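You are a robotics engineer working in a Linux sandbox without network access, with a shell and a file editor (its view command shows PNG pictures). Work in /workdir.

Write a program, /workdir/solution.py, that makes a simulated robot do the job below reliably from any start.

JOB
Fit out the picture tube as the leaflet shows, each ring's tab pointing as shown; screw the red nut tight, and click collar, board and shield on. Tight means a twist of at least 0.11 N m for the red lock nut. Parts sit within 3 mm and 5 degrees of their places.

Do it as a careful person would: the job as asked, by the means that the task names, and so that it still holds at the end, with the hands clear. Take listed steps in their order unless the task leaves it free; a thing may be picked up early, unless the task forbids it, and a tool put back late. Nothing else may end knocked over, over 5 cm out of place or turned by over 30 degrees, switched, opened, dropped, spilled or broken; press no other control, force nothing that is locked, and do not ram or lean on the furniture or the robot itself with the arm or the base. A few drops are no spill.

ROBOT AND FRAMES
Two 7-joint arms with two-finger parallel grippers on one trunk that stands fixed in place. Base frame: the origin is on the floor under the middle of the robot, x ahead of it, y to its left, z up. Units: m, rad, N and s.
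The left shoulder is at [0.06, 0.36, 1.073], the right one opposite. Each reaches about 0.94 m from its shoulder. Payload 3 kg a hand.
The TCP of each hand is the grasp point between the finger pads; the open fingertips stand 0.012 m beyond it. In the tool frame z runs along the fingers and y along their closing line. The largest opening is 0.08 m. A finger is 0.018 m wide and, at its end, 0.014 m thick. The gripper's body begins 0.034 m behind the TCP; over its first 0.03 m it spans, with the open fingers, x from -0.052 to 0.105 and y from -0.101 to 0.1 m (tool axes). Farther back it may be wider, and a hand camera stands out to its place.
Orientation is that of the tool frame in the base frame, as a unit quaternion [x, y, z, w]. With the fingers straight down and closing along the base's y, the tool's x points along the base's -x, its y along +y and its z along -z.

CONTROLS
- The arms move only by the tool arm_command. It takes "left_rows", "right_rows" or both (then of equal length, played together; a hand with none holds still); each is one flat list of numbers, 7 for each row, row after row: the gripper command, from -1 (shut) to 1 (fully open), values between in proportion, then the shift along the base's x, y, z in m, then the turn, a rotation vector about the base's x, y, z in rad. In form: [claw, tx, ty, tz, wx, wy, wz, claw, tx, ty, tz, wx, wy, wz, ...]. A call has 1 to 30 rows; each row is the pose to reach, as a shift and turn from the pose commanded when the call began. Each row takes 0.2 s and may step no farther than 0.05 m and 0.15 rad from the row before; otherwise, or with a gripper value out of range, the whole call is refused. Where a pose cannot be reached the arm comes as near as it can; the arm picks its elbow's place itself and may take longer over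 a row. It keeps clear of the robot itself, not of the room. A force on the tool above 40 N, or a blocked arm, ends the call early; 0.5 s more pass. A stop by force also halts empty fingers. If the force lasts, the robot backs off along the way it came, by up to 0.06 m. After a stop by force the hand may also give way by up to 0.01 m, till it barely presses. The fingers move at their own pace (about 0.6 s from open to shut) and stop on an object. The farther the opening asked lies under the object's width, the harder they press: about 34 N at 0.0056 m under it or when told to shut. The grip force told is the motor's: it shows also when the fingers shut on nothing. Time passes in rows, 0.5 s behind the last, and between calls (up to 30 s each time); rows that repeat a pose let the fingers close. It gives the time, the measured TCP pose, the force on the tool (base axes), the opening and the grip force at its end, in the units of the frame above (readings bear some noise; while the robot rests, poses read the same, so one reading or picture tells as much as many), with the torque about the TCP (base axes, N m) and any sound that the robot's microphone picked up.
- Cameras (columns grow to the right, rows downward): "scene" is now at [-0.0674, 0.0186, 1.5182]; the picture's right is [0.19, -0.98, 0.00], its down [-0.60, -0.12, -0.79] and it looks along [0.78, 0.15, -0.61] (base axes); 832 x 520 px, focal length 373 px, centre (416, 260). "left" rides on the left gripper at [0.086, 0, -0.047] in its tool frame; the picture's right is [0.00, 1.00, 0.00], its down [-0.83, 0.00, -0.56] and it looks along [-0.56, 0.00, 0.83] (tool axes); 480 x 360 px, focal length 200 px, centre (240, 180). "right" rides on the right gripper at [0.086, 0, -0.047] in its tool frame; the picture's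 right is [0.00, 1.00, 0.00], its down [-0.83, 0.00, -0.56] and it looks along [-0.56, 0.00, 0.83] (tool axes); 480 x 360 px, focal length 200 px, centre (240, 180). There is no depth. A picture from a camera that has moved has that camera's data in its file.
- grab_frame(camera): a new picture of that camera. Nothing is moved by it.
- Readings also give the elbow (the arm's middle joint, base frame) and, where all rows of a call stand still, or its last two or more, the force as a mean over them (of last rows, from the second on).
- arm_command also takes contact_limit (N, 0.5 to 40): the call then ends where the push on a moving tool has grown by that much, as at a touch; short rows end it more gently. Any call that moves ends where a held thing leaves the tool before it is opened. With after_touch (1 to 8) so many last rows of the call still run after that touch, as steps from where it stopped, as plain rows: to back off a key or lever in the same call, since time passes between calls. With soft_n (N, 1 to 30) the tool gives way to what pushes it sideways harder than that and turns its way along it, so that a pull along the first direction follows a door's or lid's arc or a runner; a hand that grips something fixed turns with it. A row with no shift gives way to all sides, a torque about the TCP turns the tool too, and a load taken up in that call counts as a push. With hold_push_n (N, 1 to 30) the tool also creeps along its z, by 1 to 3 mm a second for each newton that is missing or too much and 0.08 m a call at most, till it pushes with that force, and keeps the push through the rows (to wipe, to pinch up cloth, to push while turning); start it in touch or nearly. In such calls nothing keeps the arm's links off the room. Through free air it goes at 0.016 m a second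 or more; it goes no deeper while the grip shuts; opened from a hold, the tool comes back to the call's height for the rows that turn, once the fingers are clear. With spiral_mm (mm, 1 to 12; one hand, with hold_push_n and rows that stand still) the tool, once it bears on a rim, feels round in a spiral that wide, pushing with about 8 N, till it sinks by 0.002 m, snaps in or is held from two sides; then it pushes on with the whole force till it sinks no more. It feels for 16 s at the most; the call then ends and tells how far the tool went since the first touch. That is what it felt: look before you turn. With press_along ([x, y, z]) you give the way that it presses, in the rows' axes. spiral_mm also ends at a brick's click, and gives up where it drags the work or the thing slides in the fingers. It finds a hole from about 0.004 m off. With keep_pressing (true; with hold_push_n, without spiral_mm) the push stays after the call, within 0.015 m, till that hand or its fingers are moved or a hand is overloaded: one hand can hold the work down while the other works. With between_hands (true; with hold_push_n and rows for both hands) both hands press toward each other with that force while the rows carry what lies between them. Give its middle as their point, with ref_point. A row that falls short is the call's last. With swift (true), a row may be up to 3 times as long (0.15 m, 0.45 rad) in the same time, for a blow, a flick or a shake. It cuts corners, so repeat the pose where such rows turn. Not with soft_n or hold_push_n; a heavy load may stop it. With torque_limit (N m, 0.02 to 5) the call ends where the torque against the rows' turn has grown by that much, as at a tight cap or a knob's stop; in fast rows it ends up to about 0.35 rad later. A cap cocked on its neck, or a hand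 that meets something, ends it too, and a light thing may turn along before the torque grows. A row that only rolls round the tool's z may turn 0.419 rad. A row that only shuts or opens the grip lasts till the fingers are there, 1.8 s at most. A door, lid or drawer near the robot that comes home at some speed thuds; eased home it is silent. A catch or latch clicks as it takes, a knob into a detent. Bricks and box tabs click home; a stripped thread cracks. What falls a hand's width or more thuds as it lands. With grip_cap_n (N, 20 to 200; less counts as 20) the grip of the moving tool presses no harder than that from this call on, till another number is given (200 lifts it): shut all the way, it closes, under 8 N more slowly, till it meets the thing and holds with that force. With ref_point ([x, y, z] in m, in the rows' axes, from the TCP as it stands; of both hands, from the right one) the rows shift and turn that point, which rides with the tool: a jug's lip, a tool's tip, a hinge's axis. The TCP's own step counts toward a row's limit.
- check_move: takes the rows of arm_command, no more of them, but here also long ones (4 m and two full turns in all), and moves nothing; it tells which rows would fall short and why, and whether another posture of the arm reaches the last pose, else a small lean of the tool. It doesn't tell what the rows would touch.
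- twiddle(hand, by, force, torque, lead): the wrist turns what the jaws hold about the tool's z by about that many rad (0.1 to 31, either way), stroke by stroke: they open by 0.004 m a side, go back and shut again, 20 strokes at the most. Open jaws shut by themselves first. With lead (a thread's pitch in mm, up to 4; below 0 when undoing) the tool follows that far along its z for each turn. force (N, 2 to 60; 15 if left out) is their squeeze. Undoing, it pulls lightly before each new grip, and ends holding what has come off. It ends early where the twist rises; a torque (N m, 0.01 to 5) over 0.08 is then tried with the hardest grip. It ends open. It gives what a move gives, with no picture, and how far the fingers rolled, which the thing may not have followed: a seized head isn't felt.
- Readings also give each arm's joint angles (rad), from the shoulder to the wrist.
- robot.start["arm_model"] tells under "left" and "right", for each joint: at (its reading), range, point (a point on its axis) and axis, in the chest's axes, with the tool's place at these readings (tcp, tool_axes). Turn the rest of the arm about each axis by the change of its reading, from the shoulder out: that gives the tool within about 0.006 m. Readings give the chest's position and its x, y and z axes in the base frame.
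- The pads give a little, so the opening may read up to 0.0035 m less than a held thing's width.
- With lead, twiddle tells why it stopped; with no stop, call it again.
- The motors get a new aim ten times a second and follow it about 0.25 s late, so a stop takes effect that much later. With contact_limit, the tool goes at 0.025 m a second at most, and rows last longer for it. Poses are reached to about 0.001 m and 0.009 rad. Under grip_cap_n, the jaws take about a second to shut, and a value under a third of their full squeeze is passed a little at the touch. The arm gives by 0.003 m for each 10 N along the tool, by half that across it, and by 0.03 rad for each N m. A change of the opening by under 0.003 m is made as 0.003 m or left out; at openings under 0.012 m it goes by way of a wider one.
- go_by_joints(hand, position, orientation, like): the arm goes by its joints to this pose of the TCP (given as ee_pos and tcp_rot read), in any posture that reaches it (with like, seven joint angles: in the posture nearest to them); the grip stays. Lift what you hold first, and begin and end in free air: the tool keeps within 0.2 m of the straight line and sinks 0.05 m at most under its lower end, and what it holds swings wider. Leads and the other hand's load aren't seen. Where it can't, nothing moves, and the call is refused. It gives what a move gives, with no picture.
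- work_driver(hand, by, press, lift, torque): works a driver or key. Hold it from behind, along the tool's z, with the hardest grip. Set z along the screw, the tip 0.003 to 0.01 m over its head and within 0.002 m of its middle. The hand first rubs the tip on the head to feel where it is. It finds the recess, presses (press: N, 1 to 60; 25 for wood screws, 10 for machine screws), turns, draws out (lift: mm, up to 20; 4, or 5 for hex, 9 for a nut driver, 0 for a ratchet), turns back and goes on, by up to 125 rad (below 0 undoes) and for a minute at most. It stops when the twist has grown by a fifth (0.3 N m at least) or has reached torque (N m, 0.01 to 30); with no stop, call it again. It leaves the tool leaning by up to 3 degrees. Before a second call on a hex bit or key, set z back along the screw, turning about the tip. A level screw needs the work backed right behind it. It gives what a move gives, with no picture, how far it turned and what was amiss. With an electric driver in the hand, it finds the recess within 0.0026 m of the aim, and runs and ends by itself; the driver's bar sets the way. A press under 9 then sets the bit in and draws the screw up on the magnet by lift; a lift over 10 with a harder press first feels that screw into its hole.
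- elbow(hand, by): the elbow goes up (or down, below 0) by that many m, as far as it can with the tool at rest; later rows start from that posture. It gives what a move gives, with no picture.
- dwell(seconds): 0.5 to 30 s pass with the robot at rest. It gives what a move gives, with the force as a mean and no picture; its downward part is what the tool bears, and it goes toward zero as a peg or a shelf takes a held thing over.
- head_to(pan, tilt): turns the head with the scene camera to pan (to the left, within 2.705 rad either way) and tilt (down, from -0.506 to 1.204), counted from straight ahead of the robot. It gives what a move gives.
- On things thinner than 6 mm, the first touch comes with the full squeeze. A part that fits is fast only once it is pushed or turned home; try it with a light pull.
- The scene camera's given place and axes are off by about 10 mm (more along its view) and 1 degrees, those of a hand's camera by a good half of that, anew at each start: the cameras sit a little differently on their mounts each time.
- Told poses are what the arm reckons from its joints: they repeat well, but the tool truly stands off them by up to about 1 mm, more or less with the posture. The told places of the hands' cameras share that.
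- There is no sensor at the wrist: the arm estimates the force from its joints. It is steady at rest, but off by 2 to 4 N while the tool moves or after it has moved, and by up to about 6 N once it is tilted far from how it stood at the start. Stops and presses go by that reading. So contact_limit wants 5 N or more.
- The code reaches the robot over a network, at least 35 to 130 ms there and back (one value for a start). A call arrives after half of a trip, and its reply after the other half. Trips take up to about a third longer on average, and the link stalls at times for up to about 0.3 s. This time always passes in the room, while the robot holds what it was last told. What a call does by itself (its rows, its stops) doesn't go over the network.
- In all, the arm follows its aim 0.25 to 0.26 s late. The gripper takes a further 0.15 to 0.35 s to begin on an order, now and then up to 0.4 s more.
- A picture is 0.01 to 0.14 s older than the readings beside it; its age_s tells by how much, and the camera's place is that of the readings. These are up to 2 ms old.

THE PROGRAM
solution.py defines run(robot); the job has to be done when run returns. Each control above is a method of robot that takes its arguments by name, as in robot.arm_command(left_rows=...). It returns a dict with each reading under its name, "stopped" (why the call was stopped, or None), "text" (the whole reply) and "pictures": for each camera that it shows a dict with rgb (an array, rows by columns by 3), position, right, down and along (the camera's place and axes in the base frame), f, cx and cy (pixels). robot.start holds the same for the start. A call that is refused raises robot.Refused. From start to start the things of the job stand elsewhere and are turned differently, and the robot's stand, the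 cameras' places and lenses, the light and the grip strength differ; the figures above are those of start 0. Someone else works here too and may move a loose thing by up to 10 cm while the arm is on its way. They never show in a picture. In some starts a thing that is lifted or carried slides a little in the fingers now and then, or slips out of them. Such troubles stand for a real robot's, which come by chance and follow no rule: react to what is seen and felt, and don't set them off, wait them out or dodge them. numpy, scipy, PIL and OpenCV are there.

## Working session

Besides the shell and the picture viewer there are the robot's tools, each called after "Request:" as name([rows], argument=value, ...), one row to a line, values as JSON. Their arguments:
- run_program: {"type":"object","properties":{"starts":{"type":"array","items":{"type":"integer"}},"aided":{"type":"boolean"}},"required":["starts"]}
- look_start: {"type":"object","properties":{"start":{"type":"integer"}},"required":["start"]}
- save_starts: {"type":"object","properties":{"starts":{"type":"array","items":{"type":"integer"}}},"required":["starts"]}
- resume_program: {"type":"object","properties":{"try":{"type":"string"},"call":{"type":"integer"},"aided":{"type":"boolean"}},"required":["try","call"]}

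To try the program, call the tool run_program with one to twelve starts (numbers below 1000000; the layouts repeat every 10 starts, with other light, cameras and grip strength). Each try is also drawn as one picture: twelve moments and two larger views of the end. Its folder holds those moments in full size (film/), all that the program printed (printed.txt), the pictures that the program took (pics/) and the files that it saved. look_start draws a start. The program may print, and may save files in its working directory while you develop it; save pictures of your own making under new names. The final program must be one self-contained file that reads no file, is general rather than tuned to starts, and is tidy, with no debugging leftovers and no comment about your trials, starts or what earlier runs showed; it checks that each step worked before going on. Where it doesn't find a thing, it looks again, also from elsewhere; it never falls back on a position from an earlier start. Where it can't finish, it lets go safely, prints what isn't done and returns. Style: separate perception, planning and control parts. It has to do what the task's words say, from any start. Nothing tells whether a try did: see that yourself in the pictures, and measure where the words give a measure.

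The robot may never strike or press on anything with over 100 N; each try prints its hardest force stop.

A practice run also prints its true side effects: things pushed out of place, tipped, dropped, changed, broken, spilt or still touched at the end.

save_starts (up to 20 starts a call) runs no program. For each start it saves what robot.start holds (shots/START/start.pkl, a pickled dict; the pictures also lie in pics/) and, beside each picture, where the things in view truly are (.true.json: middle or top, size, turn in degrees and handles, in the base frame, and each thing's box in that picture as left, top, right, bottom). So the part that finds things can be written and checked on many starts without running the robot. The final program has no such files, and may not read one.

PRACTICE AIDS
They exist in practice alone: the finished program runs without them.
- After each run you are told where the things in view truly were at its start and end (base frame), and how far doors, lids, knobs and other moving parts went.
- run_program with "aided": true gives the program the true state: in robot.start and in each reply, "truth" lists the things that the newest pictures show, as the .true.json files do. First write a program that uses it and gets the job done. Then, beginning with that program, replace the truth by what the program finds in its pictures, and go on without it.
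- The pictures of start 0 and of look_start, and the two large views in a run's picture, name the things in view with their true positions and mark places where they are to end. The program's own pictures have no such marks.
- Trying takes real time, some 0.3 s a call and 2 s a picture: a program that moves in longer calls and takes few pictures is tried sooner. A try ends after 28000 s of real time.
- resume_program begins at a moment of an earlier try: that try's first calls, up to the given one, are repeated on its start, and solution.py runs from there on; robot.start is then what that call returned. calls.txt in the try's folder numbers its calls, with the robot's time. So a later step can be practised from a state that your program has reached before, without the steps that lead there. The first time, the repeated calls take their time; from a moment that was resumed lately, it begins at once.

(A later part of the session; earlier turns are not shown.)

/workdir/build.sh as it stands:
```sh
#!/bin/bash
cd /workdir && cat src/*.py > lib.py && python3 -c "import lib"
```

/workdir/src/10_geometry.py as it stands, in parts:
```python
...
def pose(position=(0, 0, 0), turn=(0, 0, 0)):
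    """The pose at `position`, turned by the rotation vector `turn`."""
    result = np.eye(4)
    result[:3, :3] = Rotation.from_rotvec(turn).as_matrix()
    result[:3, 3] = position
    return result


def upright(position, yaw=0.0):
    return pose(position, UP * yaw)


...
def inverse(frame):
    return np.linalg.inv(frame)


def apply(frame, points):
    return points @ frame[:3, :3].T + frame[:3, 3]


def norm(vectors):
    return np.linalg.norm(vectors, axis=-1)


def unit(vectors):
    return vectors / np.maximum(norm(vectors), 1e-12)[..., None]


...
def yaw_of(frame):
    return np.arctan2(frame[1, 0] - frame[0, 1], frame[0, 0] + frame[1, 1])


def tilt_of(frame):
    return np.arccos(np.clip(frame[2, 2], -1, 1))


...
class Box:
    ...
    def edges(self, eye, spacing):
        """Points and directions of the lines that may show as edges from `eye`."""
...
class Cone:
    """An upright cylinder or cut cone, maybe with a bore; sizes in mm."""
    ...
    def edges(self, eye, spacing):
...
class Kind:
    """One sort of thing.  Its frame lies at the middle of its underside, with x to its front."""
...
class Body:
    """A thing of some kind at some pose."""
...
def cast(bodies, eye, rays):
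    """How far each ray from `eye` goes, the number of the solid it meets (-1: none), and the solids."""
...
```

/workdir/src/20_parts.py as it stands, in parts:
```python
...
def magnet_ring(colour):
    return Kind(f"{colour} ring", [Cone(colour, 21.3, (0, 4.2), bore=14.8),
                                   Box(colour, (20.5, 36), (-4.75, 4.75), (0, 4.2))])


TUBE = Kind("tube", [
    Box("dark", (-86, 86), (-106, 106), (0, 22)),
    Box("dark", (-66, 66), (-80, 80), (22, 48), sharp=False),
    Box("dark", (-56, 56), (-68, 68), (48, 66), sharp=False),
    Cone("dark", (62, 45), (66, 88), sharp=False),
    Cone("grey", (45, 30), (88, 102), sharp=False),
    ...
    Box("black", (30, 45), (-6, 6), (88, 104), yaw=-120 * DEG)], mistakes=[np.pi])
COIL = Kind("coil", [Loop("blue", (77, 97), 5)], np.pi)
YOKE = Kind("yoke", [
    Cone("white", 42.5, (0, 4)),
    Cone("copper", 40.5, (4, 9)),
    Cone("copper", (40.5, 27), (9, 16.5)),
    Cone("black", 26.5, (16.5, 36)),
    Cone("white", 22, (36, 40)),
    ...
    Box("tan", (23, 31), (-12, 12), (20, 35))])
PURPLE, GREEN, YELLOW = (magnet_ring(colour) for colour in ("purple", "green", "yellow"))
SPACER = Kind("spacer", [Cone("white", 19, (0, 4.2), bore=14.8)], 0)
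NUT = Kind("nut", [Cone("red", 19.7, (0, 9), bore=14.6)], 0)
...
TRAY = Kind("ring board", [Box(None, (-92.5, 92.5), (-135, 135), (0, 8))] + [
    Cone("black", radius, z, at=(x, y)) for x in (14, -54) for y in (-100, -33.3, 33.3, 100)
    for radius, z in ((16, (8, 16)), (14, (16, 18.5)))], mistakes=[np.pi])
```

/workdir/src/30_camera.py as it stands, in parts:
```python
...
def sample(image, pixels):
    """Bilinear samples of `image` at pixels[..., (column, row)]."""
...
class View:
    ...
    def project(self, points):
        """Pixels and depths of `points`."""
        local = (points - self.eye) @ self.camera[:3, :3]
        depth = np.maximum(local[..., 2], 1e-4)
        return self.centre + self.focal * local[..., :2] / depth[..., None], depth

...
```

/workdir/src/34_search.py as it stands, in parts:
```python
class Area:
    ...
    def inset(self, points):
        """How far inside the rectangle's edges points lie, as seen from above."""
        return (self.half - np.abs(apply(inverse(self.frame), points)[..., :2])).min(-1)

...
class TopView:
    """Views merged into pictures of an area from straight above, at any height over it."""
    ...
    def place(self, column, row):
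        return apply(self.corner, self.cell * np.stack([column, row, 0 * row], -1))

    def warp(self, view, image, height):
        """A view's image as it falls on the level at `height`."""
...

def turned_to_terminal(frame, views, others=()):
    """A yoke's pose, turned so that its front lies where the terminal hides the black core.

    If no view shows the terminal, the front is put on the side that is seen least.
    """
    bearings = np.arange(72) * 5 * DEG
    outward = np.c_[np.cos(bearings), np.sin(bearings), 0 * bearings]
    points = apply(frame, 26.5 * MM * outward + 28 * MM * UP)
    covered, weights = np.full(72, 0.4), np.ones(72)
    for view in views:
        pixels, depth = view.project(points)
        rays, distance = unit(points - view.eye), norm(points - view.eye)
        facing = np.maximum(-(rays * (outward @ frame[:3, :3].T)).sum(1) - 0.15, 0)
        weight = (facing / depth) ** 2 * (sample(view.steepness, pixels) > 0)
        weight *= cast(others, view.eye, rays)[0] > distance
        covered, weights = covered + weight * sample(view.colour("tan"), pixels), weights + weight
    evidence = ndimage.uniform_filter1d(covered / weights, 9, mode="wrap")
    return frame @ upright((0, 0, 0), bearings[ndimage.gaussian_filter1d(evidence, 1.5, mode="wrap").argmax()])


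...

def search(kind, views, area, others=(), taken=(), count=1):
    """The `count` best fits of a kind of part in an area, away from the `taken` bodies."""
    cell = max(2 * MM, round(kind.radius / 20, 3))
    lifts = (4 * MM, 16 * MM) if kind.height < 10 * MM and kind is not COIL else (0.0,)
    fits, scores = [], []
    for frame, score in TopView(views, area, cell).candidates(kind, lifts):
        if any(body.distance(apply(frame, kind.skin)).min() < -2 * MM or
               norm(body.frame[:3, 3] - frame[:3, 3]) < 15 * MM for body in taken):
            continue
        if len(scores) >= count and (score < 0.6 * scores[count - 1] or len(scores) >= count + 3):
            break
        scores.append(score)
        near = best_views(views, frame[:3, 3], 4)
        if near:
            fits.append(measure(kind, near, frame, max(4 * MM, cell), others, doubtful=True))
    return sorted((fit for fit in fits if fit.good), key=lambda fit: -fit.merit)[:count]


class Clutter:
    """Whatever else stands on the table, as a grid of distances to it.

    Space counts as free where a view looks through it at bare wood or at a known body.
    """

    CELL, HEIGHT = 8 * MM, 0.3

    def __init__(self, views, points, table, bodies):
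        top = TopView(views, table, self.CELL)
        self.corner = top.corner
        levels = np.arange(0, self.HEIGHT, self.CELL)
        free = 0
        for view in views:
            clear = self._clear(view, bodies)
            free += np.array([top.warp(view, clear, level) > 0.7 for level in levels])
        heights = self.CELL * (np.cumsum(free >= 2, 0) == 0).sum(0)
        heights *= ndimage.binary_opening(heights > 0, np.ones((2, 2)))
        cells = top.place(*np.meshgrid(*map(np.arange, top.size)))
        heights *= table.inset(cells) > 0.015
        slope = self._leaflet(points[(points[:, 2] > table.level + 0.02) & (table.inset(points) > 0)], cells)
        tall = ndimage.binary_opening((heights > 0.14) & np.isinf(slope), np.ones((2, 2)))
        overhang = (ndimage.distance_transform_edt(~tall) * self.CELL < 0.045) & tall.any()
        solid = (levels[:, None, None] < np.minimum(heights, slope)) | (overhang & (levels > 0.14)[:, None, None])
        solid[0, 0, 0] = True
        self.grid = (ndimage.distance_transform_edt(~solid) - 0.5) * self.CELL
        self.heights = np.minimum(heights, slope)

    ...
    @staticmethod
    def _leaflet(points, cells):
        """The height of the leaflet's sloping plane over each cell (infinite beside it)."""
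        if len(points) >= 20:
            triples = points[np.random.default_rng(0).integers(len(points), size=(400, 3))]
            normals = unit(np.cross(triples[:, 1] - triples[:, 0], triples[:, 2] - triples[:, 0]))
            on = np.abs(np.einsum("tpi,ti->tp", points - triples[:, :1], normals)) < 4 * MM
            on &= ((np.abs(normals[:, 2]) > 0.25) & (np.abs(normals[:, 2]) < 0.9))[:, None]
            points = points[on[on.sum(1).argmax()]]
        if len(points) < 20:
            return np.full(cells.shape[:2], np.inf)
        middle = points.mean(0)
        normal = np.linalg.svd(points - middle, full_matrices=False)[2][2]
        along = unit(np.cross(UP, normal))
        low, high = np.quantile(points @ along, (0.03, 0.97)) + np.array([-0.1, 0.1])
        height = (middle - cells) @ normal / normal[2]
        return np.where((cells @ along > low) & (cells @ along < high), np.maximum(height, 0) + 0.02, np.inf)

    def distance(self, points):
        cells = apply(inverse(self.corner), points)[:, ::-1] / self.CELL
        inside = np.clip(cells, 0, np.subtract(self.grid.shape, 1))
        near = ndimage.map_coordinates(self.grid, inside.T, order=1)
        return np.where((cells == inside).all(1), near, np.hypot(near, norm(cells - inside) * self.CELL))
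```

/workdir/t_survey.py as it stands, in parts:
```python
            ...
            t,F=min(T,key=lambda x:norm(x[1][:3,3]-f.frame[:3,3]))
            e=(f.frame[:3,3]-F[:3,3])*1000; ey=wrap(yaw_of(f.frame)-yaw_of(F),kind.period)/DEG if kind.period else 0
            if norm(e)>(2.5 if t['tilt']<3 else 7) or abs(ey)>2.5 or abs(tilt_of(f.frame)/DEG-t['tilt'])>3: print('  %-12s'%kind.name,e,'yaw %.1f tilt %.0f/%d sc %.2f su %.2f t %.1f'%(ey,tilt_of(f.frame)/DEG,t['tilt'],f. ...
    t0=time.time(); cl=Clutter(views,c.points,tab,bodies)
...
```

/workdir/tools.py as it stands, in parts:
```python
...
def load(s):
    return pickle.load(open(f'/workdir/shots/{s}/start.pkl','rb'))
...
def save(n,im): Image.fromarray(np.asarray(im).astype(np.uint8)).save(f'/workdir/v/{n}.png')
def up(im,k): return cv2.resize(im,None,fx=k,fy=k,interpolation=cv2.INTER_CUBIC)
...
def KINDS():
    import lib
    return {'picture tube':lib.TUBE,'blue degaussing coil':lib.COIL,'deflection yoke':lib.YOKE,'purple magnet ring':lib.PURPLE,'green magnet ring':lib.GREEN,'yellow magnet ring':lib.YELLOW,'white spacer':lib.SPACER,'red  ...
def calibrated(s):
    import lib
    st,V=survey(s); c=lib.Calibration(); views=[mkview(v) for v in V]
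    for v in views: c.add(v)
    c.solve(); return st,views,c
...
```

```bash
cd /workdir && python3 - <<'E'
p='src/20_parts.py'; s=open(p).read()
s=s.replace('''    Box("dark", (-86, 86), (-106, 106), (0, 22)),
''','''    Box("dark", (-86, 86), (-106, 106), (0, 18)),
    Box("dark", (-84, 84), (-104, 104), (18, 22), sharp=False),
''').replace('(77, 97), 5','(76.3, 96.3), 5').replace('Cone("white", 19, (0, 4.2), bore=14.8)','Cone("white", 19.5, (0, 4.2), bore=14.5)')
open(p,'w').write(s)
p='src/34_search.py'; s=open(p).read()
a=s.index('def turned_to_terminal'); b=s.index('def search(')
s=s[:a]+'''def turned_to_mark(kind, frame, views, others):
    """A ring's or the yoke's pose, turned so that its front lies where its tab or terminal shows.

    If no view shows that mark, the front is put on the side that is seen least.
    """
    bearings = np.arange(72) * 5 * DEG
    outward = np.c_[np.cos(bearings), np.sin(bearings), 0 * bearings]
    if kind is YOKE:
        colour, points, normals = "tan", 26.5 * MM * outward + 28 * MM * UP, outward
    else:
        colour, points, normals = kind.shape[0].colour, 30 * MM * outward + kind.height * UP, UP
    points, normals = apply(frame, points), normals @ frame[:3, :3].T
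    shown, weights = np.full(72, 0.3), np.ones(72)
    for view in views:
        pixels, depth = view.project(points)
        rays = unit(points - view.eye)
        weight = (np.maximum(-(rays * normals).sum(1) - 0.15, 0) / depth) ** 2 * (sample(view.steepness, pixels) > 0)
        weight *= cast(others, view.eye, rays)[0] > norm(points - view.eye)
        shown, weights = shown + weight * sample(view.colour(colour), pixels), weights + weight
    evidence = ndimage.gaussian_filter1d(shown / weights, 3 if kind is YOKE else 1.5, mode="wrap")
    return frame @ upright((0, 0, 0), bearings[evidence.argmax()])


def paler_way_round(frame, views):
    """The ring board's pose or the one with the same posts the other way round, by its pale wood."""
    strip = np.array(list(itertools.product((65, 80), range(-120, 121, 10), [8]))) * MM

    def paleness(candidate):
        return sum(sample(view.hsv[..., 2] * view.colour("wood"), view.project(apply(candidate, strip))[0]).mean()
                   for view in views)
    return max(frame, frame @ upright((-40 * MM, 0, 0), np.pi), key=paleness)


def measure(kind, views, guess, slack, others=(), turned=False):
    """Fits a loose thing that lies within about `slack` of a guess, level or leaning.

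    `turned` says that the guess may be turned quite wrongly.
    """
    turn, lean = np.clip(2 * slack / kind.radius, 2 * DEG, 15 * DEG), min(10 * DEG, 6 * MM / kind.radius)
    fits = []
    for yaw in (0.0, *kind.mistakes) if turned else (0.0,):
        start = guess @ upright((0, 0, 0), yaw)
        fits.append(Fit(kind, views, upright(start[:3, 3], yaw_of(start)),
                        [slack, slack, min(slack, 4 * MM), 0.2 * DEG, 0.2 * DEG, turn], others=others))
        if kind not in (TUBE, TRAY):
            fits.append(Fit(kind, views, start, [slack, slack, slack, lean, lean, turn], others=others))
            fits[-1].merit -= 0.06
    fit = max(fits, key=lambda fit: fit.merit)
    if turned and kind in (YOKE, TRAY, *RINGS):
        guess = paler_way_round(fit.frame, views) if kind is TRAY else turned_to_mark(kind, fit.frame, views, others)
        lean = 3 * DEG if tilt_of(guess) > 1 * DEG else 0.2 * DEG
        fit = Fit(kind, views, guess, [2 * MM] * 3 + [lean, lean, min(turn, 5 * DEG)], others=others, search=False)
    return fit


'''+s[b:]
s=s.replace('doubtful=True','turned=True')
s=s.replace('''        tall = ndimage''','''        tall = ndimage''')
s=s.replace('''        slope = self._leaflet(points[(points[:, 2] > table.level + 0.02) & (table.inset(points) > 0)], cells)
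''','''        raised = points[(points[:, 2] > table.level + 0.02) & (table.inset(points) > 0)]
        slope = self._leaflet(raised, cells, heights > 0)
        heights = np.where(np.isfinite(slope), slope, heights)
''')
s=s.replace("np.minimum(heights, slope)","heights")
s=s.replace('def _leaflet(points, cells):','def _leaflet(points, cells, covered):')
s=s.replace('''        along = unit(np.cross(UP, normal))
        low, high = np.quantile(points @ along, (0.03, 0.97)) + np.array([-0.1, 0.1])
        height = (middle - cells) @ normal / normal[2]
        return np.where((cells @ along > low) & (cells @ along < high), np.maximum(height, 0) + 0.02, np.inf)
''','''        height = (middle - cells) @ normal / normal[2]
        along = (cells - middle) @ unit(np.cross(UP, normal))
        strips, under = np.round(along / Clutter.CELL / 1.5).astype(int) + 200, (height > 0.02) & (height < 0.26)
        share = np.bincount(strips[under], covered[under], 400) / np.maximum(np.bincount(strips[under], None, 400), 1)
        runs = ndimage.label(share > 0.45)[0]
        return np.where((runs[strips] == max(runs[200], 1)) & (height > -0.01), height + 0.015, np.inf)
''')
open(p,'w').write(s)
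p='src/20_parts.py'; s=open(p).read()
s=s.replace('PURPLE, GREEN, YELLOW = (magnet_ring(colour) for colour in ("purple", "green", "yellow"))','RINGS = PURPLE, GREEN, YELLOW = [magnet_ring(colour) for colour in ("purple", "green", "yellow")]')
s=s.replace('''(14, (16, 18.5)))], mistakes=[np.pi])''','''(14, (16, 18.5)))], np.pi)''')
open(p,'w').write(s)
p='t_survey.py'; s=open(p).read()
s=s.replace("if norm(e)>","if f.score<0.3 or norm(e)>").replace("kind.period)/DEG","2*np.pi if kind is TRAY else kind.period)/DEG")
open(p,'w').write(s)
E
./build.sh; export OMP_NUM_THREADS=1 OPENBLAS_NUM_THREADS=1; (python3 t_survey.py 10 11 12 13 14 > v/o1.txt; ) & time python3 t_survey.py 15 16 17 18 19 > v/o2.txt; wait; cat v/o1.txt v/o2.txt | grep -v table; python3 -c "
from tools import *
save('a',np.vstack([np.array(Image.open('v/a10.png'))[:,:1250],np.array(Image.open('v/a15.png'))[:,:1250]])[::2,::2])"
```

```text
  shield       [ 1.4 -0.4  0.3] yaw 0.0 tilt 5/0 sc 0.78 su 0.96 t 1.7
  yoke         [ 3.2 -4.6  0.6] yaw -42.3 tilt 7/6 sc 0.48 su 0.83 t 5.1
  tube         [ 0.8 -0.6 -3.1] yaw -0.1 tilt 0/0 sc 0.55 su 0.63 t 1.5
  yoke         [ 2.6  1.7 -1.5] yaw -177.3 tilt 6/10 sc 0.47 su 0.66 t 4.2
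  shield       [ 2.   0.3 -1.1] yaw -0.4 tilt 10/0 sc 0.59 su 0.91 t 2.0
  yoke         [-1.5 -0.1  0.6] yaw 169.2 tilt 0/3 sc 0.38 su 0.56 t 3.9
  purple ring  [-1.3 -0.2  2.7] yaw -0.1 tilt 3/0 sc 0.61 su 0.90 t 0.9
  spacer       [-0.8 -0.1  2.8] yaw 0.0 tilt 0/0 sc 0.66 su 0.90 t 0.5
  nut          [-2.4  0.8  0.9] yaw 0.0 tilt 3/0 sc 0.66 su 0.84 t 0.2
  shield       [-2.6  1.3 -1.8] yaw -0.9 tilt 0/20 sc 0.48 su 0.89 t 1.8
  shield       [-1.9 -0.3 -2.6] yaw 2.9 tilt 0/15 sc 0.56 su 0.98 t 2.1
  yoke         [-0.5 -0.4  2.3] yaw -0.5 tilt 0/4 sc 0.50 su 0.73 t 4.2
  yellow ring  [0.8 0.8 2.6] yaw -0.3 tilt 0/0 sc 0.63 su 0.98 t 1.0
  nut          [-0.   1.4  2.6] yaw 0.0 tilt 0/0 sc 0.64 su 0.91 t 0.3
  collar       [0.7 1.3 2. ] yaw 0.0 tilt 0/0 sc 0.77 su 0.95 t 0.3
  ring board   [ 0.6  2.  -1.9] yaw 0.2 tilt 0/0 sc 0.69 su 0.90 t 2.7
  yoke         [0.6 3.6 1.1] yaw 9.6 tilt 4/4 sc 0.55 su 0.72 t 4.0
real	1m37.428s
user	3m12.084s
sys	0m1.209s
```

View /workdir/v/a.png

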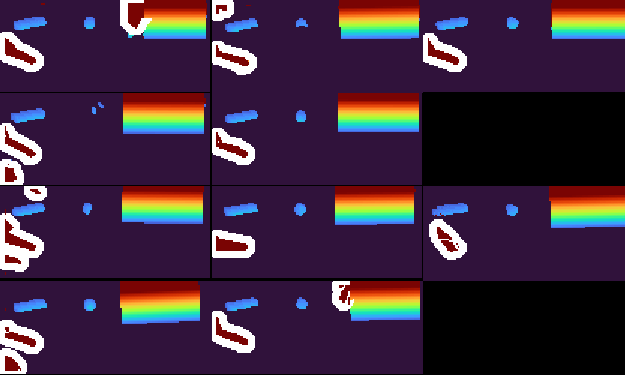

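```bash
cd /workdir && python3 - <<'E'
p='src/34_search.py'; s=open(p).read()
s=s[:s.index('class Clutter:')]
s+='''def silhouettes(view, bodies):
    """1 where a view shows one of the bodies, or nearly."""
    mask = np.zeros_like(view.steepness)
    for body in bodies:
        for solid in body.kind.shape:
            pixels, depth = view.project(apply(body.frame, solid.edges(UP, 8 * MM)[0]))
            if depth.min() > 0.03:
                hull = cv2.convexHull(np.int32(pixels))
                cv2.fillConvexPoly(mask, hull, 1)
                cv2.polylines(mask, [hull], True, 1, 5)
    return mask


def find_leaflet(views, points, table, bodies):
    """The leaflet as a sloping slab through the feature points over the table, or None."""
    points = points[(points[:, 2] > table.level + 0.02) & (table.inset(points) > 0)]
    if len(points) < 15:
        return None
    triples = points[np.random.default_rng(0).integers(len(points), size=(600, 3))]
    normals = unit(np.cross(triples[:, 1] - triples[:, 0], triples[:, 2] - triples[:, 0]))
    on = np.abs(np.einsum("tpi,ti->tp", points - triples[:, :1], normals)) < 4 * MM
    on &= (np.abs(np.abs(normals[:, 2]) - 0.55) < 0.35)[:, None]
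    points = points[on[on.sum(1).argmax()]]
    if len(points) < 15:
        return None
    normal = np.linalg.svd(points - points.mean(0), full_matrices=False)[2][2]
    normal, along = normal * np.sign(normal[2]), unit(np.cross(UP, normal * np.sign(normal[2])))
    frame = np.eye(4)
    frame[:3] = np.c_[along, np.cross(normal, along), normal, points.mean(0)]
    frame = frame @ pose((0, (table.level - frame[2, 3]) / frame[2, 1], 0))
    sideways = np.arange(-100, 101) * 4 * MM
    grid = apply(frame, np.dstack(np.meshgrid(sideways, np.arange(0.01, 0.12, 0.01), 0)))
    white, weights = 0, 0.1
    for view in views:
        pixels = view.project(grid)[0]
        weight = sample(view.steepness * (1 - silhouettes(view, bodies)), pixels)
        white, weights = white + (weight * sample(view.colour("white"), pixels)).sum(0), weights + weight.sum(0)
    runs = ndimage.label(ndimage.binary_closing(white / weights > 0.35, np.ones(9)))[0]
    if not runs.any():
        return None
    ends = sideways[runs == np.bincount(runs[runs > 0]).argmax()][[0, -1]] / MM + (-4, 4)
    return Body(Kind("leaflet", [Box(None, ends, (0, 320), (-200, 2))]), frame)


class Clutter:
    """Whatever else stands on the table, as a grid of distances to it.

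    Space counts as free where two views look through it at bare wood or at a known body.
    Tall things are taken to overhang at the top.
    """

    CELL = 8 * MM

    def __init__(self, views, table, bodies):
        top = TopView(views, table, self.CELL)
        levels, free = np.arange(0, 0.28, self.CELL), 0
        for view in views:
            wood = cv2.morphologyEx(cv2.medianBlur(view.colour("wood"), 3), cv2.MORPH_OPEN, np.ones((5, 5)))
            clear = np.maximum(wood > 0.5, silhouettes(view, bodies)) * view.open
            free += np.array([top.warp(view, clear, level) > 0.7 for level in levels])
        heights = self.CELL * (np.cumsum(free >= 2, 0) == 0).sum(0)
        heights *= table.inset(top.place(*np.meshgrid(*map(np.arange, top.size)))) > 0.025
        heights *= ndimage.binary_opening(heights > 0, np.ones((2, 2)))
        tall = ndimage.binary_opening(heights > 0.14, np.ones((2, 2)))
        overhang = (ndimage.distance_transform_edt(~tall) * self.CELL < 0.045) & tall.any()
        solid = (levels[:, None, None] < heights) | (overhang & (levels > 0.14)[:, None, None])
        solid[0, -1, -1] = True
        self.corner, self.grid = top.corner, (ndimage.distance_transform_edt(~solid) - 1) * self.CELL

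    def distance(self, points):
        cells = apply(inverse(self.corner), points)[:, ::-1] / self.CELL
        inside = np.clip(cells, 0, np.subtract(self.grid.shape, 1))
        near, beyond = ndimage.map_coordinates(self.grid, inside.T, order=1), norm(cells - inside) * self.CELL
        return np.where(beyond > 0, np.hypot(np.maximum(near, 0), beyond), near)


'''
open(p,'w').write(s)
E
./build.sh; cat > t.py <<'E'
from tools import *
import lib,time,sys
from lib import *
np.set_printoptions(precision=3,suppress=True,linewidth=200)
N={k.name:k for k in KINDS().values()}; ims=[]
for s in range(10,20):
    st,views,c=calibrated(s)
    tab,bodies,_=pickle.load(open(f'v/scene{s}.pkl','rb')); B=[Body(N[n],F) for n,F in bodies]
    lf=find_leaflet(views,c.points,tab,B); b=lf.kind.shape[0]
    print(s,apply(inverse(tab.frame)@lf.frame,np.array([[b.low[0],0,0],[b.high[0],0,0]])).ravel(),round(tilt_of(lf.frame)/DEG,1))
    cl=Clutter(views,tab,B+[lf]); h=(cl.grid<0).sum(0)
    ims.append(np.uint8(np.clip(h*6+60*(h>0),0,255)).T[::-1,::-1])
    pickle.dump((tab,bodies,cl,lf),open(f'v/full{s}.pkl','wb'))
save('a',up(grid(ims,4),1.5))
E
python3 t.py
```

```text
10 [ 0.042 -0.099  0.     0.041 -0.539  0.   ] 60.4
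11 [ 0.046 -0.108  0.     0.052 -0.436  0.   ] 59.9
12 [ 0.041 -0.094  0.     0.041 -0.534  0.   ] 60.2
13 [ 0.039 -0.085  0.     0.037 -0.529  0.   ] 60.1
14 [ 0.044 -0.091  0.     0.043 -0.479  0.   ] 59.9
15 [ 0.055 -0.086  0.     0.051 -0.518  0.   ] 60.0
16 [ 0.043 -0.084  0.     0.047 -0.416  0.   ] 60.0
17 [ 0.035 -0.117  0.     0.046 -0.545  0.   ] 60.1
18 [ 0.022 -0.067  0.     0.038 -0.402  0.   ] 60.1
19 [ 0.04  -0.1    0.     0.047 -0.44   0.   ] 59.7
```

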